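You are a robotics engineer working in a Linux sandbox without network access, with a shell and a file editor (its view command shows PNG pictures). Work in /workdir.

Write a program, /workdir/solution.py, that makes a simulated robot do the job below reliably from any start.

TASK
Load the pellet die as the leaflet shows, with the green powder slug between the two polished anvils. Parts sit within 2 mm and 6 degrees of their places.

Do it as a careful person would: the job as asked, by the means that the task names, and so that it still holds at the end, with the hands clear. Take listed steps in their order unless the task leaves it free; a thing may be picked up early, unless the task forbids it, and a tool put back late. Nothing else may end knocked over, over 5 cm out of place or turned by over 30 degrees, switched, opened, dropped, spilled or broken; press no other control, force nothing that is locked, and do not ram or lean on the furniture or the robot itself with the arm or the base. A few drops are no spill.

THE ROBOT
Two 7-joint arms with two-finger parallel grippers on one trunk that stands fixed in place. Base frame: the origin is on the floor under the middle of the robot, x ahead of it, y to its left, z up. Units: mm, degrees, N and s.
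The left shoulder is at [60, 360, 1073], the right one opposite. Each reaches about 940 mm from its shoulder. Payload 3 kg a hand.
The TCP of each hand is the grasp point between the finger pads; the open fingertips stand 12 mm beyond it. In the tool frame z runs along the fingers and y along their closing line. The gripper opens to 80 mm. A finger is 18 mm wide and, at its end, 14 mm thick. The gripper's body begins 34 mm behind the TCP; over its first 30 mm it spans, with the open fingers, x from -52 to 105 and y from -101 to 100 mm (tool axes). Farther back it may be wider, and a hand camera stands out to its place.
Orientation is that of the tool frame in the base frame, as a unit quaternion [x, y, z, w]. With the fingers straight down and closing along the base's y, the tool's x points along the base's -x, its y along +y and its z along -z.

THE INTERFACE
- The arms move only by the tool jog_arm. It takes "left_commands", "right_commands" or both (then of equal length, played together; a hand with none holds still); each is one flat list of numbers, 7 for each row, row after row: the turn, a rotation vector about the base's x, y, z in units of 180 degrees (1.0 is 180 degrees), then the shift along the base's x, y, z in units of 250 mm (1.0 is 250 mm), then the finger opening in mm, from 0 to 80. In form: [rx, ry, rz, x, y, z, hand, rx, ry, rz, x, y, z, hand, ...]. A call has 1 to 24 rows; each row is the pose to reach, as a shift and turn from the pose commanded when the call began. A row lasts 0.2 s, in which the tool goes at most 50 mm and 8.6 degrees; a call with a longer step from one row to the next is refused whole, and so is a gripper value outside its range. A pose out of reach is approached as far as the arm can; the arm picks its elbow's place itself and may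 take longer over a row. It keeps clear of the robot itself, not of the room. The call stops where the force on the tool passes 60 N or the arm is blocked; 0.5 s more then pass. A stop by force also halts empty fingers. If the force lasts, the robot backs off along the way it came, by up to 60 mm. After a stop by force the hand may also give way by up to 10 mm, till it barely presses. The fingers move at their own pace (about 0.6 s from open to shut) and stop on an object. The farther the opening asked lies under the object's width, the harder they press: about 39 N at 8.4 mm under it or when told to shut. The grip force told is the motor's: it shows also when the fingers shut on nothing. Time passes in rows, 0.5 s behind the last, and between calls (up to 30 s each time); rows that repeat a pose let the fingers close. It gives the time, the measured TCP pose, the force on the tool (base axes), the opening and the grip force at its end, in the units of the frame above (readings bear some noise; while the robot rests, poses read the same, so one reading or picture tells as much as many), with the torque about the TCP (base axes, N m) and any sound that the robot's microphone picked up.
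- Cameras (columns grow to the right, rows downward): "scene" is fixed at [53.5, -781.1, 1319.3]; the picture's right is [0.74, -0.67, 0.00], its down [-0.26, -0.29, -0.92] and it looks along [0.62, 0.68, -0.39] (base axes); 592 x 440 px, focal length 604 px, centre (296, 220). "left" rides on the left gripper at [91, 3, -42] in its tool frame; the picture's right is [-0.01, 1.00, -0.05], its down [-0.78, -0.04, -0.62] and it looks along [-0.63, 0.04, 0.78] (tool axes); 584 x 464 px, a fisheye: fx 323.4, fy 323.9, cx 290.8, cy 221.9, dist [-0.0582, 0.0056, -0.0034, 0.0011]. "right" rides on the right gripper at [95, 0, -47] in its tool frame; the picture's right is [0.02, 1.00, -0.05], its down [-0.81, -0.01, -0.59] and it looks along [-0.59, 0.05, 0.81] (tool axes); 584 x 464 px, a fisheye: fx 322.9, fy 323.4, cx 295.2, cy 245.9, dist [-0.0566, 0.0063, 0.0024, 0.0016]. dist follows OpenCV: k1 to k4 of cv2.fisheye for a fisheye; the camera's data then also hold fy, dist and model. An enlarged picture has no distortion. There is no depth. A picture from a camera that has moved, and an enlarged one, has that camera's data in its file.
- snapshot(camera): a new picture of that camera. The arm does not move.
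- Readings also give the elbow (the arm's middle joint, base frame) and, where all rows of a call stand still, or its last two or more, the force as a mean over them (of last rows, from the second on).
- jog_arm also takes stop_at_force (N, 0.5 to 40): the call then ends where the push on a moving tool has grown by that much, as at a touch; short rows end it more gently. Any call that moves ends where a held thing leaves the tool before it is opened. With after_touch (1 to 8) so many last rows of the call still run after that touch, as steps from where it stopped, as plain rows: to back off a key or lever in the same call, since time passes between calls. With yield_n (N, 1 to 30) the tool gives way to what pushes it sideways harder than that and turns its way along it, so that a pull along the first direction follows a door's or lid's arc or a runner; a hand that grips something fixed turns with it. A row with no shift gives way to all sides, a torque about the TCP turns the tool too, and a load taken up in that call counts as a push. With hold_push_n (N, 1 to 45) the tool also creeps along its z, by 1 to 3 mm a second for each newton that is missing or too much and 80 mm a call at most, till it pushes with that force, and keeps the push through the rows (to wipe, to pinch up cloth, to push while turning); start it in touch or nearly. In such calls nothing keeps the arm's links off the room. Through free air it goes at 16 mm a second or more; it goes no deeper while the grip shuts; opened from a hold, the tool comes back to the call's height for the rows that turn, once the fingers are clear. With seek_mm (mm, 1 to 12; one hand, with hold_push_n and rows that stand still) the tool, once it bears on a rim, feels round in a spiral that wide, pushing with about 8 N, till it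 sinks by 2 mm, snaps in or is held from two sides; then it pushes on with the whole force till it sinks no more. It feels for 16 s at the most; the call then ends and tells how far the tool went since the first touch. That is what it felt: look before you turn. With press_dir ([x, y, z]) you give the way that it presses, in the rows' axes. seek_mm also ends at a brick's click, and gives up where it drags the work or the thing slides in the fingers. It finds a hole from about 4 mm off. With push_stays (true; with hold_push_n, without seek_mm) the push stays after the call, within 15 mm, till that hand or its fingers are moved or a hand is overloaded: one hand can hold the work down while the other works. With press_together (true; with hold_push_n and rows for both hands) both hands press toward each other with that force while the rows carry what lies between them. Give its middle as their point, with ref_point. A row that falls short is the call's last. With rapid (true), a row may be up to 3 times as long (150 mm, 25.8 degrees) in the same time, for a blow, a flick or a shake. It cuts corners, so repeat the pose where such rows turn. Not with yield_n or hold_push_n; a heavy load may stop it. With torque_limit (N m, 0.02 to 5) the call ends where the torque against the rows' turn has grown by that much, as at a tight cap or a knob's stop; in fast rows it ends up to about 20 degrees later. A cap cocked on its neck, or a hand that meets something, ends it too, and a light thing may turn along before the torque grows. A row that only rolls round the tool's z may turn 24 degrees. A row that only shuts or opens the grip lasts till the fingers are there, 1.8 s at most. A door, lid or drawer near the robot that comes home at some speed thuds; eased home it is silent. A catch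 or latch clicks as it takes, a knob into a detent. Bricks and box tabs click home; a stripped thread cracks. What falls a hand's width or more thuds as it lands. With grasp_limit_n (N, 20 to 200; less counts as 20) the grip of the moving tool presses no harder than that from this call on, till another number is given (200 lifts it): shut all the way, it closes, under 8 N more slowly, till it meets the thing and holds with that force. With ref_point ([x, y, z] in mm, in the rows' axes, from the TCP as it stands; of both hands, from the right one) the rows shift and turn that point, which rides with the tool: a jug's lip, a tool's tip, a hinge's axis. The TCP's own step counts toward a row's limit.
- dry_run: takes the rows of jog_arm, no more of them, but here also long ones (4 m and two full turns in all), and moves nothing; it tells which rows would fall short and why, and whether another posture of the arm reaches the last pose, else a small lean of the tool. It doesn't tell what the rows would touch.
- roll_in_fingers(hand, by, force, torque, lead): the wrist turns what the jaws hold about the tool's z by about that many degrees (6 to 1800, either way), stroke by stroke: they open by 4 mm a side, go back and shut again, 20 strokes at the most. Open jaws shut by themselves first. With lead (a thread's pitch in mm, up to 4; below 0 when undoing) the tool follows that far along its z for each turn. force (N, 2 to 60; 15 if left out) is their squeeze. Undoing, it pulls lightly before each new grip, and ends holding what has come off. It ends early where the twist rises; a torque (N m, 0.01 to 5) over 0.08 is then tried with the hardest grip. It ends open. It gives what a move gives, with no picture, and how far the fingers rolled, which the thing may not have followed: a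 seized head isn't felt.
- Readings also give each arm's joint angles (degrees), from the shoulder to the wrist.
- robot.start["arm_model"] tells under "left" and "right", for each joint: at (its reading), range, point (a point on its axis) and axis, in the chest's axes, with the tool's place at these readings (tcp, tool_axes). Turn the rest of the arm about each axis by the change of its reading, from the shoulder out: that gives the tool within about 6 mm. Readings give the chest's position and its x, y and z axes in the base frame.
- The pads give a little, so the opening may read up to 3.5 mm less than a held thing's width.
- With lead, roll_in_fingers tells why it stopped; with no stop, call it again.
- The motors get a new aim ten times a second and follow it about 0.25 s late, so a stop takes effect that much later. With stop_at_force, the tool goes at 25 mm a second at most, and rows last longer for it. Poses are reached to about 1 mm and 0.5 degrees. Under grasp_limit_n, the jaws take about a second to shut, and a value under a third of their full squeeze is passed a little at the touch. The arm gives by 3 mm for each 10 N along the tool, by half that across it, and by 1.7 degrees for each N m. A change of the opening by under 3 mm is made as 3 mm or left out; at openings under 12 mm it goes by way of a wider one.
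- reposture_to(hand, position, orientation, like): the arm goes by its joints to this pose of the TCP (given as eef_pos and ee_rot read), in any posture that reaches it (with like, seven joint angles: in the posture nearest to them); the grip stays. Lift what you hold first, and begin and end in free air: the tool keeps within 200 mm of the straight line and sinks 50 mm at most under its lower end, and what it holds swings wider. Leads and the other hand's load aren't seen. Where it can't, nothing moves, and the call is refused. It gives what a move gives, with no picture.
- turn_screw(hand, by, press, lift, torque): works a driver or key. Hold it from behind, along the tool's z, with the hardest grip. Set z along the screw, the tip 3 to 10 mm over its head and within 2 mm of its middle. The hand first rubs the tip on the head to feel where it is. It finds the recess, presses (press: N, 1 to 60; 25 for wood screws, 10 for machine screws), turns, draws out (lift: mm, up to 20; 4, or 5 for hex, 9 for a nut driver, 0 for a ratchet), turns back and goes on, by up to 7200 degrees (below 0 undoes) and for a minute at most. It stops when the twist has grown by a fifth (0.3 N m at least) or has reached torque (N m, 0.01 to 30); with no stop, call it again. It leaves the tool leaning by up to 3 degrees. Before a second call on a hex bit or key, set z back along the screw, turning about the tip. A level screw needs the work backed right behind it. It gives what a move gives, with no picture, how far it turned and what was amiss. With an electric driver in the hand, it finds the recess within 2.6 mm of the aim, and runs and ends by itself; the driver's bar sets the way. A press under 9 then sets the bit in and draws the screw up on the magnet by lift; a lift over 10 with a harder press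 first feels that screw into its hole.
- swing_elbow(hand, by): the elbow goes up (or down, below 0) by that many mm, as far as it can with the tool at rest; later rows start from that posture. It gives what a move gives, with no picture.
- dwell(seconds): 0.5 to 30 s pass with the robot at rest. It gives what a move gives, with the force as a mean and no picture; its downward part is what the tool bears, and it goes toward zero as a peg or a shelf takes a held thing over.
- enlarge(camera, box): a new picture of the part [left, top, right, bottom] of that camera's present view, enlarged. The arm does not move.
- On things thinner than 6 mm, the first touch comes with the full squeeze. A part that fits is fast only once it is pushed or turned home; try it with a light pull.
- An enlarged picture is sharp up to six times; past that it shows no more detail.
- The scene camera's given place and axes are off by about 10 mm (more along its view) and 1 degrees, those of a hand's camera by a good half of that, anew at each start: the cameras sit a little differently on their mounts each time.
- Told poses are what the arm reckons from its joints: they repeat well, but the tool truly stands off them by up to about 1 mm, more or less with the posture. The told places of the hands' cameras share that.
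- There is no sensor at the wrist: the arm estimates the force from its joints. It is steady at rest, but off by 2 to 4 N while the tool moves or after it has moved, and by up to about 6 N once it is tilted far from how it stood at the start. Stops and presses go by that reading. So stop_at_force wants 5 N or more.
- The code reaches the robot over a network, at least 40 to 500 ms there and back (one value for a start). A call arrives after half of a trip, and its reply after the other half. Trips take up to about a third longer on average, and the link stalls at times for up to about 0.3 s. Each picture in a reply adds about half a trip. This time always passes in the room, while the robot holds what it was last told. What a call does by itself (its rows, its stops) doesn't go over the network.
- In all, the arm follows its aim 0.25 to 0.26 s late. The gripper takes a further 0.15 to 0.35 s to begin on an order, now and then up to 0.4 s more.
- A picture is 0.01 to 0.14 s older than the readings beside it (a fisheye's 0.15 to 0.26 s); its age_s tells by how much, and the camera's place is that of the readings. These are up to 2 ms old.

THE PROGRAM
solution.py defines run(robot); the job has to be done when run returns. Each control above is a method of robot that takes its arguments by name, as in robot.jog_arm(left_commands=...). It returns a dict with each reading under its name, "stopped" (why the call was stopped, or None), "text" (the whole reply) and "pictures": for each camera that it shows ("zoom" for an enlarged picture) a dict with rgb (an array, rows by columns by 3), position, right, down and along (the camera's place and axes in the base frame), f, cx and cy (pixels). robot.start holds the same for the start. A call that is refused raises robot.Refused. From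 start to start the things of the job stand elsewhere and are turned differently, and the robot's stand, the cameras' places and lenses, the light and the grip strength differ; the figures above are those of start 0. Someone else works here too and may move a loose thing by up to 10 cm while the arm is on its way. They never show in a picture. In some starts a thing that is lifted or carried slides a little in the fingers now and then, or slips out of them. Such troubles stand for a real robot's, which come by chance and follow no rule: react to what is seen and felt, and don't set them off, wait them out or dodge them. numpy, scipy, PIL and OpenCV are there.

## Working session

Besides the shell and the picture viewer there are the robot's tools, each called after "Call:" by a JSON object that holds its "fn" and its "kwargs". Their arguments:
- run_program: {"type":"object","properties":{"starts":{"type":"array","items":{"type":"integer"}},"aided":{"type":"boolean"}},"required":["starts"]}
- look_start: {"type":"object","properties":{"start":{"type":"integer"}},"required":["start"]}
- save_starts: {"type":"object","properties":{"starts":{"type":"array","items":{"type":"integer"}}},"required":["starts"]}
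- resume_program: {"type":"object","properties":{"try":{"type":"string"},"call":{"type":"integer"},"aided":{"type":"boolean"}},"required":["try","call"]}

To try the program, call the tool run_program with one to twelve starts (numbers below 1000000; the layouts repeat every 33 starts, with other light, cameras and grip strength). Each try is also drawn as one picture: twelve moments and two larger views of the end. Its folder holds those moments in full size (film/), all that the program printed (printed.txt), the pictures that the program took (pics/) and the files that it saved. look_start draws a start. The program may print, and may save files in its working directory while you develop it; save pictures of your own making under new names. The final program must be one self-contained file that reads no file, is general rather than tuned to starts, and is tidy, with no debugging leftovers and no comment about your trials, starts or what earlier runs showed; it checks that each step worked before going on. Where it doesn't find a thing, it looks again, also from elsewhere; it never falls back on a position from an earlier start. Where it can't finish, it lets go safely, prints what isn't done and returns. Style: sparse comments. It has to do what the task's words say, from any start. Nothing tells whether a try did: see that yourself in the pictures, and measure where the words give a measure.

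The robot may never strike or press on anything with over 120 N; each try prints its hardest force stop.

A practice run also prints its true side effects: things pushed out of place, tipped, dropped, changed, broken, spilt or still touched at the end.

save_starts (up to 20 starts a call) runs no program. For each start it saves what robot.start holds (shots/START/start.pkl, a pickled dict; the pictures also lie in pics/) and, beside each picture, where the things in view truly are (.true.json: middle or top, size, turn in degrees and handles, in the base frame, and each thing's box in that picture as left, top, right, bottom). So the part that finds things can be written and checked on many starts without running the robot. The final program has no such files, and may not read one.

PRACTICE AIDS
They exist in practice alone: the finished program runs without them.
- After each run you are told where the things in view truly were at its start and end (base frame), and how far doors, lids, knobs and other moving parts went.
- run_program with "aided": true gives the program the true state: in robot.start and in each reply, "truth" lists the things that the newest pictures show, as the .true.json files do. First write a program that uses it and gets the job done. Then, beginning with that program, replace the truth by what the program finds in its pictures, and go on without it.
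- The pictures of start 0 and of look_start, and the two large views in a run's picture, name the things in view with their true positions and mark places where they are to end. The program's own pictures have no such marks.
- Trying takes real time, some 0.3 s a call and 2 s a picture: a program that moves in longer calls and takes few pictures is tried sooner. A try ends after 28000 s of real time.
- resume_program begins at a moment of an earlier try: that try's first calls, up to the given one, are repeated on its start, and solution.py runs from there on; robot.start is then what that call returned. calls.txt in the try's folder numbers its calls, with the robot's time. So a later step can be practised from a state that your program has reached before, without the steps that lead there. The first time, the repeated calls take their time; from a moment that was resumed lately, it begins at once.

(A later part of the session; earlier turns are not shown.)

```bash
    """A cost that grows as a margin shrinks and is endless once it is used up."""
    return np.where(margin > 0, np.clip(1 - margin / wanted, 0, 1) ** 2, np.inf)


class Job:
    def __init__(self, robot):
        self.robot, self.bench = robot, Bench()
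        self.arms = [Arm(robot, side) for side in ('left', 'right')]
        self.arm = None
        self.load = self.offset = self.source = None

    # Moving about

    def free(self, waypoints, obstacles):
        poses = path(waypoints, 12)
        if (self.arm.spare_reach(poses) < 2).any():
            return -99
        gap = self.arm.clearance(poses, self.arm.opening, obstacles).min()
        if self.load:
            name, k = self.load.name, self.bench.scale
            apart = obstacles[:, :3] - (poses[:, :3] + orientation(poses) @ self.offset)[:, None]
            beside = np.linalg.norm(apart[..., :2], axis=-1) - RADIUS[name] * k
            level = abs(apart[..., 2] - HEIGHT[name] * k / 2) - HEIGHT[name] * k / 2 - 4 * (name in RINGS)
            gap = min(gap, (np.maximum(beside, level) - obstacles[:, 3]).min(initial=99))
        return gap

    def route(self, start, goal):
        """The lowest simple way to the goal that keeps clear of everything."""
        obstacles, best = self.bench.obstacles(*[self.load] * bool(self.load)), (-9, None)
        wanted = min(7, *(self.free([pose], obstacles) - .5 for pose in (start, goal)))
        inward = unit((self.arm.shoulder - goal[:3]) * [1, 1, 0])
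        middle = start[:3] if self.bench.board is None else self.bench.board
        vias = [goal[:3] + unit((start - goal)[:3] * [1, 1, 0]) * min(75, np.linalg.norm((start - goal)[:2])),
                goal[:3], start[:3], (start + goal)[:3] / 2, middle, middle + 120 * inward, self.arm.rest[:3]]
        for via, height, turn in itertools.product(vias, (0, 70, 105, 140, 190, 330), range(3)):
            low = max(start[2], self.bench.level + height)
            high = max(goal[2], low)
            waypoints = [start, np.r_[start[:2], low, start[3:]],
                         np.r_[via[:2], low, (goal if turn == 0 else start)[3:]],
                         np.r_[via[:2], high, (start if turn == 1 else goal)[3:]],
                         np.r_[goal[:2], high, goal[3:]], goal]
            gap = self.free(waypoints, obstacles)
            if gap > best[0]:
                best = gap, waypoints
            if gap >= max(wanted, 0):
                break
        #D say('route', start, goal, 'gap', best[0], wanted, via, height, turn)
        if best[0] < -1:
            raise Setback('there is no free way for the hand')
        return best[1]

    def travel(self, goal, waypoints=None):
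        for _ in range(4):
            why = self.arm.follow(path(waypoints or self.route(self.arm.pose, goal), 30 if self.load else 45))
            if not why:
                return self.arm.settle(goal)
            if not self.load or 'left the tool' not in why:
                break
            self.check_load()
            waypoints = None
        raise Setback('the hand was stopped on its way')

    def use(self, arm):
        if arm is not self.arm:
            self.arm, = (other for other in self.arms if other is not arm)
            self.travel(self.arm.rest)
            self.arm = arm
        for turn in (-40, 40, -80, 0):
            if not arm.calibrated:
                arm.calibrate()
            if arm.calibrated:
                return
            self.travel(arm.rest + [100, 0, 0, turn, 0, 0])
        raise Setback('the hand camera could not be calibrated')

    # Looking

    def look_at(self, spot, height=215, turn=0):
        """A top view of the spot, taken across the board if the arm can."""
        arm, bench = self.arm, self.bench
        inward = unit((arm.shoulder - spot[:3]) * [1, 1, 0])
        pulls, yaws = (a.ravel() for a in np.meshgrid(np.arange(0, 330, 25), bearing(-inward) + arm.twists[::2]))
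        positions = (spot[:3] + pulls[:, None] * inward + 35 * heading(yaws)) * [1, 1, 0] + (bench.level + height) * UP
        poses = np.c_[positions, yaws, np.zeros((len(yaws), 2))]
        if self.load:
            poses[:, 4] = arm.pose[4]
        askew = abs(wrapped(yaws - bearing(bench.board_axes[:, 1]) - turn, 180))
        cost = pulls / 50 + askew / 25 + abs(wrapped(yaws - bearing(inward))) / 120 + abs(yaws - arm.pose[3]) / 500
        cost += shortfall(arm.spare_reach(poses) - 5, 10)
        cost += 3 * shortfall(arm.clearance(poses, arm.opening, bench.obstacles()) - 5, 15)
        self.travel(poses[cost.argmin()])
        return arm.top_view()

    def look_over_board(self, turn=0):
        along = self.bench.board_axes[:, 0]
        along = along * np.sign((self.arm.pose[:3] - self.bench.board) @ along + 1e-6)
        return [self.look_at(self.bench.board + way * along, turn=turn) for way in (70, -70)]

    def beside_die(self):
        bench = self.bench
        along = bench.board_axes[:, 0]
        return bench.die[:3] + 80 * along * np.sign((bench.board - bench.die[:3]) @ along)

    def explore(self, turn):
        """Finds the board, the foot, the parts' scale and the leaflet."""
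        bench = self.bench
        self.use(self.arms[0])
        arm = self.arm
        for x, y in ((560, 150), (400, 0), (600, -50), (560, 330)):
            self.travel(np.array([x, y, BENCH_GUESS + 350, 180., 0, 0]))
            if bench.find_board([arm.top_view()]):
                break
        else:
            raise Setback('the parts board was not found')
        bench.find_board([self.look_at(bench.board, 320, turn)])
        views = self.look_over_board(turn)
        bench.find_level(views)
        if not (bench.find_board(views) and bench.find_foot(views)):
            raise Setback('the die foot was not found')
        zooms = []
        for spot, height in ((self.beside_die(), 215), ((bench.board + bench.die[:3]) / 2, 130), (bench.board, 215)):
            views.append(self.look_at(spot, height, turn))
            zooms.append(arm.zoom(bench.die[:3] + 20 * UP, 55))
            if not len(bench.leaflet):
                bench.find_leaflet(views[-1:])
        foot = bench.shape('foot')
        die, _ = foot.fit(views, bench.die, rise=5, stretch=.03)
        die, share = foot.fit(zooms, die, rise=5, stretch=.03, reaches=(5, 4, 3, 2, 2))
        #D say('foot', die, share, foot.scale, err('foot', die, foot.scale), 'level', bench.level, k_truth())
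        if share < .4:
            bench.die = None
            raise Setback('the die foot was not seen clearly')
        bench.die, bench.scale, bench.level = die, foot.scale, die[2]

    def survey(self, name, turn):
        """Looks where everything stands now, and farther afield if a part of this name is missing."""
        bench = self.bench
        needed = sum(step.name == name for step in STEPS[len(bench.layers) - 1:])
        self.arm.opening = 80
        views = self.look_over_board(turn)
        bench.find_board(views)
        across = bench.board_axes[:, 1]
        for spot in (None, self.beside_die(), bench.board + 90 * across, bench.board - 90 * across):
            if spot is not None:
                views.append(self.look_at(spot, turn=turn))
            if bench.find_die(views):
                bench.find_parts(views)
                if sum(part.name == name for part in bench.parts) == needed:
                    return
        raise Setback(f'the {name} or the die was not found')

    def inspect(self, part, span=8):
        """Measures a loose part from close by."""
        shape, k = self.bench.shape(part.name), self.bench.scale
        size = np.hypot(RADIUS[part.name], HEIGHT[part.name] / 2) * k
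        view = self.arm.zoom(part.pose[:3] + HEIGHT[part.name] * k / 2 * UP, size + 14)
        if part.name in RINGS:
            pose, share = self.ring_pose(part.name, view, part.pose, span, 1)
        else:
            pose, share = shape.locate(view, part.pose, span)
        colour = self.bench.colour_share(part.name, [view], pose[None, :3], pose)[0]
        #D say('inspect', part.name, pose, 'share', share, 'colour', colour, 'moved', pose[:3] - part.pose[:3], err(part.name, pose, k)); mark(view, shape, pose)
        if share < .4:
            self.bench.doubts.append(part.pose[:2])
            raise Setback(f'the {part.name} is not where it was seen')
        part.pose = pose

    def ring_pose(self, name, view, pose, span, rise):
        """A ring may lie or hang askew, so several tilts are tried."""
        shape, fits = self.bench.shape(name), []
        for lean in (pose[3:], (0, 0), *(20 * heading(np.arange(0, 360, 60))[:, :2])):
            start, _ = shape.search([view], np.r_[pose[:3], lean], grid((span, span, 0), .7), 3)
            start, _ = shape.fit([view], start, rise, 20, reaches=(8, 5))
            fits.append(shape.fit([view], start, rise, 10, reaches=(3, 2)))
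            if fits[-1][1] > .65:
                break
        return max(fits, key=lambda fit: fit[1])

    def footing(self, name, pose):
        """The point of a part that is aimed: its underside, or for a ring where that would be if level."""
        return pose[:3] + (attitude(pose) @ UP - UP) * HEIGHT[name] * self.bench.scale / 2 * (name in RINGS)

    def check_load(self, view=None):
        """Measures where the carried part sits in the fingers and hides it in the view."""
        arm, name, k = self.arm, self.load.name, self.bench.scale
        shape, pose = self.bench.shape(name), upright(arm.from_tool(self.offset))
        if view is None:
            view = arm.zoom(pose[:3] + HEIGHT[name] * k / 2 * UP, np.hypot(RADIUS[name], HEIGHT[name] / 2) * k + 14)
        if name in RINGS:
            found, share = self.ring_pose(name, view, pose, 4, 2)
            held = np.linalg.norm(self.footing(name, found) - pose[:3]) < 5
        else:
            slides = grid((4, 0, 8), 2 * view.pixel_size(pose)) @ orientation(arm.pose * [0, 0, 0, 1, 0, 0]).T - 5 * UP
            found, share = shape.fit([view], pose, 1, .5)
            if share < .6:
                other = shape.fit([view], shape.search([view], pose, slides, 1.5)[0], 1, 1)
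                found, share = max((found, share), other, key=lambda fit: fit[1])
            held = arm.squeeze > 4 and arm.width > 2 * RADIUS[name] * k - 3.5
        #D say('load', name, 'share', share, held, 'moved', found - pose, arm.width, arm.squeeze, err(name, found, k)); mark(view, shape, found)
        if not held or (name in RINGS and share < .35):
            self.bench.parts.remove(self.load)
            self.load = None
            raise Setback(f'the {name} slipped out of the fingers')
        if share > .35:
            hand = arm.measured()
            self.offset = (self.footing(name, found) - hand[:3]) @ orientation(hand)
            pose = found
        rims = [circle(RADIUS[name] * k + .5, z * k, 24) for z in (0, HEIGHT[name])]
        view.hide(np.concatenate(rims) @ attitude(pose).T + pose[:3])

    # Planning

    def options(self, arm, step, lean, position, rises, obstacles):
        """For each yaw, the cost of working at these heights over a place."""
        k, gentle = self.bench.scale, step.name in RINGS
        yaws = bearing(position[:3] - arm.shoulder) + arm.twists
        poses = grasp(position, yaws, lean, step.tips * k) + np.reshape(rises, (-1, 1, 1)) * RISE
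        cost = 2 * shortfall(arm.spare_reach(poses).min(0) - 6, 25)
        if np.isfinite(cost).any():
            obstacles = obstacles[np.linalg.norm(obstacles[:, :2] - position[:2], axis=1) < 300]
            gaps = arm.clearance(poses.reshape(-1, 6), 2 * RADIUS[step.name] * k + 10, obstacles)
            cost += 6 * shortfall(gaps.reshape(len(rises), -1).min(0), 14 if gentle else 10)
            target = position[:3] + (rises[0] + HEIGHT[step.name] * k / 2) * UP
            sight = unit(arm.camera(poses[-1])[0] - target)
            ahead = np.maximum((obstacles[:, :3] - target) @ sight.T, 0)
            aside = np.linalg.norm(obstacles[:, None, :3] - target - ahead[..., None] * sight, axis=-1)
            cost += 3 * shortfall(aside.min(0, initial=99) + .1, RADIUS[step.name] + 3)
        return yaws, cost

    def place_options(self, arm, step, lean, part, spot):
        bench = self.bench
        if spot is None:
            rises = np.linspace(step.release, step.hover, 3) * bench.scale
            return self.options(arm, step, lean, bench.die, rises, bench.obstacles(part, 'die'))
        return self.options(arm, step, lean, spot, (0, self.headroom(step)), bench.obstacles(part))

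    def headroom(self, step):
        return (HEIGHT[step.name] - step.tips) * self.bench.scale + 22

    def plans(self, step, part, position, spot=None):
        """Ways of carrying a part from the position to the die, or to a spot on the board."""
        gentle = step.name in RINGS
        for arm, lean in itertools.product(self.arms, LEANS):
            pick_yaws, pick = self.place_options(arm, step, lean, part, position)
            if gentle:
                pick = np.lib.stride_tricks.sliding_window_view(np.pad(pick, 1, constant_values=np.inf), 3).mean(1)
                slant = np.radians(pick_yaws - bearing(part.pose[3:]))
                pick += min(tilt(part.pose) / 4, 8) * np.cos(slant) ** 2
            place_yaws, place = self.place_options(arm, step, lean, part, spot)
            cost = pick[:, None] + place + abs(pick_yaws[:, None] - place_yaws) / (100 if gentle else 250)
            cost += (lean / (10 if lean < 0 else 14)) ** 2 * (2 if gentle else 1) + .7 * (arm is not self.arm)
            i, j = np.unravel_index(cost.argmin(), cost.shape)
            yield Plan(cost[i, j], arm, part, lean, pick_yaws[i], place_yaws[j], spot)

    def plan(self, step):
        """The best way to the die; if that is poor, to a free spot from which there is a better one."""
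        bench = self.bench
        parts = [part for part in bench.parts if part.name == step.name]
        cheapest = functools.partial(min, key=lambda plan: plan.cost)
        best = cheapest(plan for part in parts for plan in self.plans(step, part, part.pose))
        detour = 10 if step.name in RINGS else 5
        if best.cost > detour:
            part, cells = best.part, bench.around_board(-RADIUS[step.name] * bench.scale - 8, 5)
            room = np.linalg.norm(cells[:, None, :2] - bench.obstacles()[:, :2], axis=-1).min(1)
            cells, room = (a[room > RADIUS[step.name] * bench.scale + 5] for a in (cells, room))
            for spot in peaks(cells, room, min(len(cells), 8), 30):
                first = cheapest(self.plans(step, part, part.pose, spot))
                total = detour + first.cost + cheapest(self.plans(step, part, spot)).cost
                best = cheapest(best, first._replace(cost=total))
        #D say('PLAN', step.name, best.cost, best.arm.side, best.part.pose, 'lean', best.lean, 'yaws', best.pick_yaw, best.place_yaw, best.spot)
        if not np.isfinite(best.cost):
            raise Setback(f'the {step.name} is out of reach')
        return best

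    # Handling

    def descend(self, pose, speed=4):
        if self.arm.move(pose, speed, rest=1, stop_at_force=9) and self.arm.pose[2] - pose[2] > 1.5:
            raise Setback('the hand met something on its way down')

    def take(self, part, hold):
        self.load, self.source = part, hold
        hand = self.arm.measured()
        self.offset = (self.footing(part.name, part.pose) - hand[:3]) @ orientation(hand) * [1, 0, 1]

    def pick(self, step, plan):
        arm, part, k = self.arm, plan.part, self.bench.scale
        width, headroom = 2 * RADIUS[part.name] * k, self.headroom(step) * RISE
        seen_at = part.pose
        arm.opening = round(width + 10)
        self.travel(grasp(part.pose, plan.pick_yaw, plan.lean, step.tips * k) + headroom)
        self.inspect(part)
        if np.linalg.norm((part.pose - seen_at)[:2]) > 5:
            raise Setback(f'the {part.name} has been moved')
        if part.name in RINGS:
            return self.lift_ring(step, plan)
        hold = grasp(part.pose, plan.pick_yaw, plan.lean, step.tips * k)
        arm.settle(hold + headroom - 15 * RISE)
        self.descend(hold)
        arm.grip(width - (5 if part.name == 'slug' else 7))
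        #D say('gripped', arm.width, arm.squeeze, width)
        if arm.squeeze < 6 or not -3.5 < arm.width - width < 1.5:
            raise Setback(f'the {part.name} is not between the fingers')
        self.take(part, hold)
        arm.move(hold + 16 * RISE, 5, rest=1)
        self.check_load()

    def lift_ring(self, step, plan):
        """A ring that is squeezed goes oval and drops, so it is held by a touch of about a newton.

        The jaws move in whole millimetres; the rest is tuned by trying other diameters of the ring.
        """
        arm, part, k = self.arm, plan.part, self.bench.scale
        width = 2 * RADIUS[part.name] * k
        opening, lifts = .975 * width, 0
        for attempt in range(60):
            hold = grasp(self.footing(part.name, part.pose), plan.pick_yaw + wrapped(attempt * 9.9, 26), plan.lean, step.tips)
            if arm.pose[2] > hold[2] + 3:
                arm.settle(hold + 9 * RISE)
                self.descend(hold)
            arm.move(hold, rest=1)
            arm.grip(opening)
            #D say('  touch', attempt, hold[3] - plan.pick_yaw, arm.opening, arm.width, arm.squeeze)
            if .3 < arm.squeeze < 2:
                self.take(part, hold)
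                arm.move(hold + 8 * RISE, 1)
                #D say('  in air', arm.width, arm.squeeze)
                try:
                    if arm.squeeze < 1.4:
                        return self.check_load()
                except Setback:
                    self.bench.parts.append(part)
                self.load = None
                lifts += 1
                arm.move(hold + RISE, 2, stop_at_force=8)
                arm.grip(width + 8)
                arm.settle(hold + self.headroom(step) * RISE)
                self.inspect(part)
                if lifts % 3 == 0:
                    self.pry(step, plan)
            else:
                opening += -.3 if arm.squeeze < 1 else .3 * (arm.squeeze < 20)
                arm.grip(width + 8)
        raise Setback(f'the {part.name} could not be lifted')

    def pry(self, step, plan):
        """Rocks a ring that sits tight up its post, without pulling on the board."""
        arm, part = self.arm, plan.part
        radius = RADIUS[part.name] * self.bench.scale
        hold = grasp(self.footing(part.name, part.pose), plan.pick_yaw, plan.lean, .8)
        obstacles, rocks = self.bench.obstacles(part), []
        for side in (-1, 1):
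            pivot = part.pose[:3] + side * (radius - 1) * orientation(hold)[:, 1]
            poses = hold + side * np.arange(.7, 8.5, .7)[:, None] * [0, 0, 0, 0, 0, 1]
            poses[:, :3] = pivot + orientation(poses) @ ((hold[:3] - pivot) @ orientation(hold))
            rocks.append(poses[arm.clearance(poses, 2 * radius + 8, obstacles) > 0])
        rock = max(rocks, key=len)
        #D say('PRY', [len(r) for r in rocks])
        arm.settle(hold + 9 * RISE)
        self.descend(hold)
        arm.grip(2 * radius - 4)
        arm.follow(rock)
        arm.grip(2 * radius + 8)
        arm.settle(hold + self.headroom(step) * RISE)
        self.inspect(part)

    def aim(self, position, yaw, lean):
        """The hand's pose that brings the load's underside to the position."""
        pose = np.array([0, 0, 0, yaw, lean, 0.])
        pose[:3] = position[:3] - orientation(pose) @ self.offset
        return pose

    def let_go(self):
        self.arm.grip(2 * RADIUS[self.load.name] * self.bench.scale + 9)
        self.load = None

    def set_down(self, spot, yaw):
        arm, part = self.arm, self.load
        self.travel(self.aim(spot[:3] + 20 * UP, yaw, self.source[4]))
        self.check_load()
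        rest = self.aim(spot, yaw, self.source[4])
        arm.move(rest, 2, rest=1, stop_at_force=8)
        part.pose = upright(spot)
        self.let_go()
        arm.move(rest + 45 * RISE, 10)

    def see_die(self, view):
        bench = self.bench
        die, share = bench.shape('foot').locate(view, bench.die, 7)
        #D say('die', die[:3], 'share', share, 'moved', die[:3] - bench.die[:3], err('foot', die, bench.scale)); mark(view, bench.shape('foot'), die)
        if share > .4:
            bench.die = die
        return share > .4

    def insert(self, step, plan):
        arm, bench, k, yaw = self.arm, self.bench, self.bench.scale, plan.place_yaw

        def over_die(height):
            return self.aim(bench.die[:3] + height * k * UP, yaw, plan.lean)
        for _ in range(5):
            self.travel(over_die(step.hover))
            before = bench.die
            top = step.hover + HEIGHT[step.name]
            view = arm.zoom(bench.die[:3] + (.4 * (step.entry - 15) + .6 * step.hover) * k * UP, (top - step.entry) / 2 + 34)
            self.check_load(view)
            if not self.see_die(view):
                views = [arm.top_view(), self.look_at(self.beside_die(), 190)]
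                if not bench.find_die(views):
                    raise Setback('the die was not found')
            if np.linalg.norm((bench.die - before)[:2]) > 4:
                yaws, cost = self.place_options(arm, step, plan.lean, self.load, None)
                if not np.isfinite(cost).any():
                    raise Setback('the die has been moved out of reach')
                yaw = yaws[(cost + abs(yaws - yaw) / 100).argmin()]
                continue
            arm.settle(over_die(step.entry + (8 if step.name in RINGS else 4)))
            goal = over_die(step.release)
            why = arm.move(goal, 2.5 if step.name in RINGS else 1.5, rest=1, stop_at_force=10)
            #D say('lowered', why, arm.measured() - goal, arm.readings[arm.side + '_ft_force'], arm.width, arm.squeeze)
            if arm.measured()[2] - goal[2] < 2 or step.name in RINGS:
                bench.parts.remove(self.load)
                self.let_go()
                arm.settle(np.r_[goal[:2], over_die(step.hover)[2], goal[3:]], 8)
                return
            arm.move(over_die(step.hover), 5)
        raise Setback(f'the {step.name} would not go in')

    def seated(self, step):
        """Whether the picture shows the part in its seat."""
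        bench, k = self.bench, self.bench.scale
        top = max(step.seat + HEIGHT[step.name], step.entry)
        view = self.arm.zoom(bench.die[:3] + (top - 15) * k * UP, 52)
        if not self.see_die(view):
            return False
        if step.name == 'slug':
            mouth = bench.die[:3] + (grid((7, 7, 0), 1) + step.entry * UP) * k
            green = view.sample(view.colours['green'], view.project(mouth + 5 * UP)).mean()
            #D say('seated slug', green, view.sample(view.colours['green'], view.project(mouth)).mean())
            return green < .5
        shape = Shape(bench.layers + [(step.name, step.seat)], k, len(bench.layers))
        pose, share = shape.locate(view, bench.die, 1, .3)
        #D say('seated', step.name, share, pose - bench.die, err(step.name, pose + np.r_[step.seat * k * UP, 0, 0], k)); mark(view, shape, pose)
        return share > .4 and np.linalg.norm((pose - bench.die)[:3]) < 1.6

    def recover(self):
        """Puts back what is in the hand and gets the open hand clear."""
        arm = self.arm
        if self.load:
            try:
                self.set_down(self.load.pose, self.source[3])
            except Setback:
                if self.load:
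                    arm.move(np.r_[arm.pose[:2], self.bench.level + 14, arm.pose[3:]], 3, stop_at_force=8)
                    self.let_go()
        if arm.squeeze > 2:
            arm.grip(arm.width + 10)
        if arm.pose[2] < self.bench.level + 100:
            arm.move(arm.pose + 40 * RISE, 10)

    def load_next(self, turn):
        """Moves the next part, to the die or a stage toward it."""
        step = STEPS[len(self.bench.layers) - 1]
        if self.bench.die is None:
            self.explore(turn)
        self.survey(step.name, turn)
        plan = self.plan(step)
        self.use(plan.arm)
        self.pick(step, plan)
        if plan.spot is not None:
            return self.set_down(plan.spot, plan.place_yaw)
        self.insert(step, plan)
        if not self.seated(step):
            raise Setback(f'the {step.name} is not in its seat')
        self.bench.layers.append((step.name, step.seat))

    def run(self):
        layers = self.bench.layers
        for done, step in enumerate(STEPS):
            for turn in (0, 0, 25, -25, 0, 45, -45, 0):
                try:
                    self.load_next(turn)
                except (Setback, self.robot.Refused) as trouble:
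                    print(f'Trying again: {trouble}.')
                    #D say('SETBACK', trouble)
                    self.recover()
                if len(layers) > done + 1:
                    break
            else:
                print('Not done:', ', '.join(step.name for step in STEPS[done:]))
                break
        else:
            print('The die is loaded.')
        try:
            self.travel(self.arm.rest)
        except Setback as trouble:
            print(f'The hand may not be clear: {trouble}.')


def run(robot):
    #D return debug_run(robot)
    Job(robot).run()
EOF
cat > shim.py <<'EOF'


import pickle as _pk, time as _tm, traceback as _tb
np.set_printoptions(precision=1, suppress=True, linewidth=200)
_S = dict(f=None, job=None, truth=[], views=[], n=0, seen={})
_NM = {'foot': 'die foot', 'barrel': 'die barrel', 'anvil': 'polished anvil', 'slug': 'green powder slug', 'plunger': 'long plunger', 'large ring': 'large seal ring', 'small ring': 'small seal ring'}
def _fmt(x):
    if isinstance(x, (float, np.floating)): return '%.3g' % x if abs(x) < 10 else '%.1f' % x
    if isinstance(x, (list, tuple)): return '[' + ' '.join(map(_fmt, x)) + ']'
    if isinstance(x, np.ndarray): return '[' + ' '.join('%.1f' % v for v in x.ravel()) + ']'
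    return str(x)[:70]
def say(*x):
    j = _S['job']; t = max(a.readings['time_s'] for a in j.arms) if j else 0
    print('%.0f #%d' % (t, len(_S['views']) - 1), *map(_fmt, x), file=_S['f'], flush=True)
def record(arm, view):
    _S['truth'] = arm.readings.get('truth', [])
    for t in _S['truth']: _S['seen'][t['name']] = t
    view.rec = dict(jpg=cv2.imencode('.png', view.rgb)[1], clear=cv2.imencode('.png', view.clear)[1], eye=view.eye, axes=view.axes, focal=view.focal, centre=view.centre, truth=_S['truth'], pose=arm.measured(), side=arm.side, marks=[], n=len(_S['job'].bench.layers), k=_S['job'].bench.scale, fits=[])
    _S['views'].append(view.rec)
def mark(view, shape, pose):
    if hasattr(view, 'rec'):
        p = shape.outline(view, pose, 2)[0]; view.rec['marks'].append(view.project(p @ attitude(pose).T + pose[:3])); view.rec['fits'].append((shape.layers, shape.first, pose))
def err(name, pose, k):
    T = [t for t in _S['truth'] if t['name'] == _NM[name]] or [t for v in _S['views'][-3:] for t in v['truth'] if t['name'] == _NM[name]]
    if not T: return ''
    c = pose[:3] + attitude(pose) @ UP * HEIGHT[name] * k / 2
    def cen(t): return np.array(t['centre']) + (8.6 * k * heading(t['yaw'] - 90) if name == 'foot' else 0)
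    t = min(T, key=lambda t: np.linalg.norm(cen(t) - c)); return 'ERR' + _fmt(c - cen(t)) + (' tilt %d' % t['tilt'] if t['tilt'] else '') + (' yaw %d' % t['yaw'] if name in RINGS else '')
def _t(n): t = _S['seen'].get(n); return t and [t['centre'], t['yaw'], t['size'][:2], t['tilt']]
def board_truth(): return _t('die parts board')
def leaflet_truth(): return _t('die leaflet')
def k_truth(): t = _S['seen'].get('die foot'); return t and t['size'][0] / 80
def debug_run(robot):
    _S['f'] = open('out.txt', 'w')
    try:
        _S['job'] = Job(robot); (globals().get('experiment') or Job.run)(_S['job'])
    except Exception:
        _tb.print_exc(file=_S['f']); _S['f'].flush(); print(_tb.format_exc()[-400:])
    finally:
        say('cpu', _tm.process_time()); _pk.dump(_S['views'], open('views.pkl', 'wb'))
EOF
cd .. && cat > build.py <<'EOF'
import sys,re,glob
src=''.join(open(f).read() for f in sorted(glob.glob('/workdir/dev/src/?_*.py')))
dbg=re.sub(r'(?m)^(\s*)#D ',r'\1',src)+open('/workdir/dev/src/shim.py').read()
open('/workdir/dev/lib.py','w').write(dbg)
if sys.argv[1:2]==['final']: out=re.sub(r'(?m)^ *#D .*\n','',src)
else: out=dbg+''.join(open(f).read() for f in sys.argv[1:])
compile(out,'solution.py','exec'); open('/workdir/solution.py','w').write(out); print(out.count('\n'),'lines')
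EOF
cat > see.py <<'EOF'
import sys,pickle,cv2,numpy as np; sys.path.insert(0,'/workdir/dev')
from mont import mont
# see.py cols scale run:idx,idx ...
ims=[]
for a in sys.argv[3:]:
    r,sel=a.split(':'); L=pickle.load(open(f'/workdir/runs/{r}/views.pkl','rb'))
    idx=[i for i,v in enumerate(L) if v['marks']] if sel=='m' else [j for s in sel.split(',') for j in (range(int(s.split('-')[0]),int(s.split('-')[1])+1) if '-' in s else [int(s)])]
    for i in idx:
        v=L[i]; im=cv2.imdecode(v['jpg'],1)[...,::-1].copy(); c=cv2.imdecode(v['clear'],0); cv2.drawContours(im,cv2.findContours(c,cv2.RETR_LIST,cv2.CHAIN_APPROX_SIMPLE)[0],-1,(255,128,0),1)
        for m,col in zip(v['marks'],[(0,255,255),(0,255,0),(255,0,255)]*9):
            for q in m:
                if abs(q).max()<5000: cv2.circle(im,tuple(np.round(q*16).astype(int)),14,col,-1,cv2.LINE_AA,4)
        im=cv2.resize(im,(584,584),interpolation=cv2.INTER_AREA) if float(sys.argv[2])<=1 else im
        cv2.putText(im,f"{r[-2:]}:{i}",(4,30),0,1.1,(0,255,255),2); ims.append(im)
cv2.imwrite('/workdir/dev/m1.png',mont(ims,int(sys.argv[1]),min(1,float(sys.argv[2])))); print(len(ims))
EOF
cd .. && python3 dev/build.py
```

```text
1271 lines
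```

Call:
{"fn": "run_program", "kwargs": {"starts": [9], "aided": true}}

```text
start 9: the program ran to its end; ended at 37 s after 38 calls; force stops 0; side effects: none; picture: runs/022_start9/film.png
truly, at the start (base frame, mm): die foot middle [621.0, -174.0, 868.0], turned 130.0 degrees; large seal ring middle [652.0, 180.0, 873.0], turned 174.0 degrees; polished anvil middle [618.0, 32.0, 870.0], turned -126.0 degrees; die barrel middle [717.0, 155.0, 887.0], turned -137.0 degrees; green powder slug middle [705.0, 49.0, 868.0], turned 14.0 degrees; polished anvil middle [637.0, -25.0, 870.0], turned 162.0 degrees; long plunger middle [717.0, -24.0, 888.0], turned 69.0 degrees; small seal ring middle [642.0, 103.0, 873.0], turned -4.0 degrees; die parts board middle [682.0, 70.0, 863.0], turned -97.0 degrees; die leaflet middle [669.0, -470.0, 984.0], turned -95.0 degrees; chalk suspension tube middle [850.0, -326.0, 904.0], turned -96.0 degrees; chalk suspension tube middle [841.0, -401.0, 904.0], turned -96.0 degrees
truly, at the end (base frame, mm): die foot middle [621.0, -174.0, 868.0], turned 130.0 degrees; large seal ring middle [652.0, 180.0, 873.0], turned 174.0 degrees; polished anvil middle [618.0, 32.0, 870.0], turned -126.0 degrees; die barrel middle [717.0, 155.0, 887.0], turned -137.0 degrees; green powder slug middle [705.0, 49.0, 868.0], turned 14.0 degrees; polished anvil middle [637.0, -25.0, 870.0], turned 162.0 degrees; long plunger middle [717.0, -24.0, 888.0], turned 69.0 degrees; small seal ring middle [642.0, 103.0, 873.0], turned -4.0 degrees; die parts board middle [682.0, 70.0, 863.0], turned -97.0 degrees; glass rod middle [836.0, -138.0, 855.0], turned -96.0 degrees; hot plate stirrer heat dial middle [890.0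, -123.0, 907.0], turned to 82.9 degrees (shut 0.0, open 240.0); balance tare button middle [920.0, 17.0, 900.0], slid to -0.0 (shut 0.0, open 3.0); hot plate stirrer power switch middle [886.0, -174.0, 899.0], turned to -7.0 degrees (shut -7.0, open 7.0); balance power switch middle [934.0, 152.0, 900.0], turned to -7.0 degrees (shut -7.0, open 7.0); die leaflet middle [669.0, -470.0, 984.0], turned -95.0 degrees; main bench first top drawer middle [780.0, -46.0, 679.0], slid to 0.0 (shut 0.0, open 370.0)
truly, parts that move: balance tare button slides from 0 (shut) to 3 (open) mm: -0 at the start, -0 to -0 on the way, -0 at the end; balance power switch turns from -7 (shut) to 7 (open) degrees: -7 at the start, -7 to -7 on the way, -7 at the end; hot plate stirrer heat dial turns from 0 (shut) to 240 (open) degrees: 82.9 at the start, 82.9 to 82.9 on the way, 82.9 at the end; hot plate stirrer power switch turns from -7 (shut) to 7 (open) degrees: -7 at the start, -7 to -7 on the way, -7 at the end; hot plate stirrer speed dial turns from 0 (shut) to 240 (open) degrees: 178.1 at the start, 178.1 to 178.1 on the way, 178.1 at the end; main bench first top drawer slides from 0 (shut) to 370 (open) mm: 0 at the start, 0 to 0 on the way, 0 at the end
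~~~~~~~~~~~~~~~^^^^^^^^^^^^^^^^^^^^^^^^^^^^^
  File "scipy/spatial/transform/_rotation.pyx", line 1428, in scipy.spatial.transform._rotation.Rotation.from_euler
  File "scipy/spatial/transform/_rotation.pyx", line 541, in scipy.spatial.transform._rotation._format_angles
ValueError: Expected `angles` to be at most 2-dimensional with width equal to number of axes specified, got (2, 39, 3) for shape
```

```bash
cd /workdir && ls dev dev/src && wc -l dev/src/*.py && cat dev/src/a_head.py && cat runs/022_start9/out.txt
```

```text
dev:
arm.py
base.py
build.py
cam.py
exp10.py
exp11.py
exp12.py
exp13.py
exp2.py
exp3.py
exp4.py
exp5.py
exp6.py
exp7.py
exp8.py
exp9.py
lib.py
m1.png
m2.png
m3.png
mont.py
ref.pkl
ref2.pkl
see.py
shapes.py
shapes_.py
show.py
src
t1.py
t2.py
t3.py
t4.py
t5.py
t6.py
t7.py
t8.py
tab.py
truth.py
vis.py

dev/src:
a_head.py
b_vision.py
c_arm.py
d_bench.py
e_job.py
shim.py
  135 dev/src/a_head.py
  179 dev/src/b_vision.py
  193 dev/src/c_arm.py
  219 dev/src/d_bench.py
  505 dev/src/e_job.py
   40 dev/src/shim.py
 1271 total
"""Loads the pellet die: large ring, anvil, barrel, slug, anvil, plunger, small ring.

A hand pose is [x, y, z, yaw, lean, roll]: yaw is the bearing of the camera's side and lean raises
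that side. A part pose is the middle of its underside and its tilts about the base's x and y.
"""
import functools
import itertools
from collections import namedtuple

import cv2
import numpy as np
from scipy.optimize import least_squares
from scipy.spatial.transform import Rotation

UP = np.array([0., 0., 1.])
RISE = np.array([0., 0., 1., 0., 0., 0.])


def pin(radius, height, chamfer):
    return [(0, 0), (radius - chamfer, 0), (radius, chamfer), (radius, height - chamfer),
            (radius - chamfer, height), (0, height)]


def ring(inner, outer):
    return [(inner + 1.4, 0), (outer - 1.5, 0), (outer, 1.45), (outer, 3.55),
            (outer - 1.5, 5), (inner + 1.4, 5), (inner, 3.6), (inner, 1.4)]


# Outlines as (radius, height) at nominal size; their common scale is measured.
PROFILES = {
    'foot': [(0, 0), (39, 0), (40, 1), (40, 19), (39, 20), (17, 20), (17, 25.4), (16.5, 26), (17, 26.5),
             (17, 30.5), (16.5, 31), (11.15, 31), (10.2, 30.1), (10.2, 26.9), (11.1, 26), (0, 26)],
    'small ring': ring(10.25, 17),
    'slug': pin(9.6, 12, .8),
    'barrel': [(17.5, 0), (24.6, 0), (25, .4), (25, 6), (24.6, 6.4), (25, 6.8), (25, 47.5), (24.5, 48),
               (11.4, 48), (10.25, 46.8), (10.25, 6), (17.5, 6)],
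    'large ring': ring(17.25, 24),
    'plunger': pin(9.95, 50, 1.2),
    'anvil': pin(9.95, 16, .85),
}
RADIUS = {name: max(r for r, _ in profile) for name, profile in PROFILES.items()}
HEIGHT = {name: max(z for _, z in profile) for name, profile in PROFILES.items()}
COLOUR = {'small ring': 'red', 'slug': 'green', 'large ring': 'dark'}
RINGS = ('large ring', 'small ring')

# Heights of the part's underside over the foot's: when looked at, at first touch, when let go and
# when seated. tips is the height of the fingertips over the part's underside.
Step = namedtuple('Step', 'name hover entry release seat tips')
STEPS = (
    Step('large ring', 58, 31, 21.5, 20, .6),
    Step('anvil', 56, 31, 26.3, 25.9, 7),
    Step('barrel', 92, 42, 24.4, 24.2, 28),
    Step('slug', 96, 72.2, 68.7, 41.4, 4.8),
    Step('anvil', 96, 72.2, 66, 53.2, 7.6),
    Step('plunger', 100, 72.2, 69, 68.7, 30),
    Step('small ring', 136, 118.7, 84, 72.3, .6),
)

BENCH_GUESS = 850
BOARD_SIZE = np.array([300., 150.])
BOARD_THICKNESS = 10
PEDESTAL_HEIGHT = 8
LEAFLET_DEPTH = 193
LEAFLET_TOP = np.array([186., 0., 265.])

# Straight edges of one shut finger, in tool axes.
FINGER_EDGES = np.array([
    [(8.48, 9.54, 10.9), (8.92, 9.38, -5.5)], [(9.2, 8.06, -5.84), (-9.2, 8.06, -5.84)],
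    [(8.82, 14.24, 9.19), (8.65, 14.42, -5.31)], [(8.78, 15.59, -5.63), (10.43, 25.41, -22.85)],
    [(-9.2, 8.06, -5.84), (-10.41, 17.18, -21.75)], [(7.03, -.09, 11.09), (6.32, 14.05, 11.69)],
    [(-8.72, 0, -5.36), (-8.92, 9.38, -5.5)], [(8.72, 0, -5.36), (8.92, 9.38, -5.5)]])
# Boxes (low corner, high corner) in tool axes, mirrored in y.
FINGER_BOXES = np.array([
    [(-9, 0, 4), (9, 16, 12)], [(-9, 0, -6), (9, 19, 4)], [(-10.5, 0, -34), (10.5, 26.5, -6)]])
HAND_BOXES = np.array([
    [(-32, -104, -100), (32, 104, -34)], [(-53, -18, -87), (-30, 18, -43)],
    [(70, -24, -66), (112, 24, -23)], [(30, -14, -112), (95, 14, -50)],
    [(-46, -46, -160), (46, 46, -100)], [(0, -85, -145), (85, 85, -110)]], float)
# The wrist's boxes have their x toward the shoulder.
WRIST_BOXES = np.array([[(-52, -55, -265), (150, 55, -150)], [(35, -125, -265), (260, 125, -155)]], float)
WRIST_BACK, WRIST_ASIDE, ARM_LENGTH = 207, 88, 719
LEANS = (0, -8, 10, -15, 18, 25, 32)


class Setback(Exception):
    """A step went wrong in a way that a new look and a new try may mend."""


def unit(vectors):
    return vectors / np.maximum(np.linalg.norm(vectors, axis=-1, keepdims=True), 1e-9)


def heading(degrees):
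    angle = np.radians(degrees)
    return np.stack([np.cos(angle), np.sin(angle), 0 * angle], -1)


def bearing(vectors):
    return np.degrees(np.arctan2(vectors[..., 1], vectors[..., 0]))


def wrapped(degrees, period=360):
    return (degrees + period / 2) % period - period / 2


def circle(radius, height, count):
    return radius * heading(np.arange(count) * 360 / count) + height * UP


def grid(spans, step):
    axes = [step * np.arange(-int(span / step), int(span / step) + 1) for span in spans]
    return np.stack(np.meshgrid(*axes, indexing='ij'), -1).reshape(-1, len(spans))


def corners(box):
    return np.array(list(itertools.product(*np.transpose(box))))


def orientation(poses):
    angles = np.asarray(poses)[..., 3:] * [1, -1, 1] + [0, 0, 180]
    return Rotation.from_euler('ZYX', angles, degrees=True).as_matrix()


def attitude(pose):
    return cv2.Rodrigues(np.radians([pose[3], pose[4], 0.]))[0]


def upright(position):
    return np.r_[position[:3], 0., 0.]


def tilt(pose):
    return np.hypot(pose[3], pose[4])


0 #-1 route [519.6 -320.7 1188.6 180.0 0.0 0.0] [360.1 -400.1 1202.9 180.0 0.0 0.0] gap 99.0 7 [427.2 -366.7 1202.9] 0 0
7 #-1 mount left [-1.7 -0.3 -1.1 0.2 0.0 -0.1] 0.909
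7 #-1 route [507.1 139.3 1099.5 180.0 0.0 0.0] [560.0 150.0 1200.0 180.0 0.0 0.0] gap 99.0 7 [507.1 139.3 1200.0] 0 0
10 #0 board [681.0 69.5 860.0] 83.0 [286.7 167.5] 0.868 [[682.0 70.0 863.0] -97.0 [283.0 161.0] 0]
10 #0 route [560.0 150.0 1200.0 180.0 0.0 0.0] [647.0 77.6 1170.0 166.7 0.0 0.0] gap 99.0 7 [589.3 125.6 1170.0] 0 0
13 #1 board [681.1 69.4 860.0] 83.5 [286.1 164.1] 0.854 [[682.0 70.0 863.0] -97.0 [283.0 161.0] 0]
13 #1 route [647.0 77.6 1170.0 166.7 0.0 0.0] [654.4 143.6 1065.0 172.4 0.0 0.0] gap 99.0 7 [647.0 77.6 1065.0] 0 0
16 #2 route [654.4 143.6 1065.0 172.4 0.0 0.0] [638.3 1.5 1065.0 177.3 0.0 0.0] gap 99.0 7 [646.7 76.0 1065.0] 0 0
19 #3 board [674.8 68.9 872.0] 83.0 [263.5 156.4] 0.783 [[682.0 70.0 863.0] -97.0 [283.0 161.0] 0]
19 #3 find foot [34.8 34.6 33.1 32.9] ERR[-0.2 5.9 12.0]
19 #3 find foot [40.3 40.0 38.4 36.2] ERR[-3.8 12.0 13.6]
19 #3 find foot [43.7 43.1 42.1 26.3] ERR[-3.0 9.8 10.2]
19 #3 find foot [46.2 46.2 41.9 37.5] ERR[-1.6 6.0 4.8]
19 #3 find foot [42.9 42.1 39.7 37.1] ERR[-1.9 5.7 5.4]
19 #3 find foot [36.0 35.3 34.2 33.9] ERR[-3.1 10.1 6.0]
19 #3 route [638.3 1.5 1065.0 177.3 0.0 0.0] [601.4 -77.0 1077.0 170.2 0.0 0.0] gap 99.0 7 [633.3 -9.2 1077.0] 0 0
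24 #5 leaflet [0.315 0.574] [666.5 -467.0 857.0] -94.5 [[669.0 -470.0 984.0] -95.0 [420.0 193.0] 0]
24 #5 route [601.4 -77.0 1077.0 170.2 0.0 0.0] [615.7 -42.6 992.0 173.2 0.0 0.0] gap 92.2 7 [601.4 -77.0 992.0] 0 0
28 #7 route [615.7 -42.6 992.0 173.2 0.0 0.0] [640.8 77.1 1077.0 166.4 0.0 0.0] gap 95.6 7 [625.4 3.7 1077.0] 0 0
31 #9 foot [628.2 -167.6 851.3 -0.0 0.0] 0.857 1.03 ERR[0.4 0.7 -0.7] level 862 1.04
31 #9 route [640.8 77.1 1077.0 166.4 0.0 0.0] [648.7 143.1 1066.3 172.2 0.0 0.0] gap 99.0 7 [640.8 77.1 1066.3] 0 0
34 #10 route [648.7 143.1 1066.3 172.2 0.0 0.0] [631.3 1.2 1066.3 177.0 0.0 0.0] gap 99.0 7 [640.4 75.7 1066.3] 0 0
36 #11 board [680.0 68.0 861.3] 83.0 [281.4 163.5] 0.826 [[682.0 70.0 863.0] -97.0 [283.0 161.0] 0]
36 #11 weigh die 0.513 ERR[0.4 0.7 -1.7]
36 #11 find small ring [74.6 74.3 70.0 68.7] ERR[-0.0 -0.4 -2.2] yaw -4
36 #11 find slug [70.4 65.3 59.6 57.9] ERR[-0.1 -0.1 -1.5]
36 #11 find barrel [65.8 64.6 59.7 19.0] ERR[-0.2 0.4 -2.9]
36 #11 find large ring [74.9 74.8 71.0 68.6] ERR[-0.5 0.1 -3.2] yaw 174
36 #11 find plunger [72.5 72.1 71.2 26.6] ERR[0.6 0.5 -0.9]
36 #11 find anvil [46.0 42.8 42.2 41.1] ERR[-0.9 -0.6 -1.5]
36 #11 find anvil [42.8 42.2 41.1 40.7] ERR[-0.7 -1.1 -2.5]
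Traceback (most recent call last):
  File "solution.py", line 1267, in debug_run
    _S['job'] = Job(robot); (globals().get('experiment') or Job.run)(_S['job'])
                            ~~~~~~~~~~~~~~~~~~~~~~~~~~~~~~~~~~~~~~~~^^^^^^^^^^^
  File "solution.py", line 1211, in run
    self.load_next(turn)
    ~~~~~~~~~~~~~~^^^^^^
  File "solution.py", line 1196, in load_next
    plan = self.plan(step)
  File "solution.py", line 990, in plan
    best = cheapest(plan for part in parts for plan in self.plans(step, part, part.pose))
  File "solution.py", line 990, in <genexpr>
    best = cheapest(plan for part in parts for plan in self.plans(step, part, part.pose))
                                                       ~~~~~~~~~~^^^^^^^^^^^^^^^^^^^^^^^
  File "solution.py", line 974, in plans
    pick_yaws, pick = self.place_options(arm, step, lean, part, position)
                      ~~~~~~~~~~~~~~~~~~^^^^^^^^^^^^^^^^^^^^^^^^^^^^^^^^^
  File "solution.py", line 965, in place_options
    return self.options(arm, step, lean, spot, (0, self.headroom(step)), bench.obstacles(part))
           ~~~~~~~~~~~~^^^^^^^^^^^^^^^^^^^^^^^^^^^^^^^^^^^^^^^^^^^^^^^^^^^^^^^^^^^^^^^^^^^^^^^^
  File "solution.py", line 948, in options
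    cost = 2 * shortfall(arm.spare_reach(poses).min(0) - 6, 25)
                         ~~~~~~~~~~~~~~~^^^^^^^
  File "solution.py", line 467, in spare_reach
    along = orientation(poses)[..., 2]
            ~~~~~~~~~~~^^^^^^^
  File "solution.py", line 121, in orientation
    return Rotation.from_euler('ZYX', angles, degrees=True).as_matrix()
           ~~~~~~~~~~~~~~~~~~~^^^^^^^^^^^^^^^^^^^^^^^^^^^^^
  File "scipy/spatial/transform/_rotation.pyx", line 1428, in scipy.spatial.transform._rotation.Rotation.from_euler
  File "scipy/spatial/transform/_rotation.pyx", line 541, in scipy.spatial.transform._rotation._format_angles
ValueError: Expected `angles` to be at most 2-dimensional with width equal to number of axes specified, got (2, 39, 3) for shape
36 #11 cpu 7.3
```

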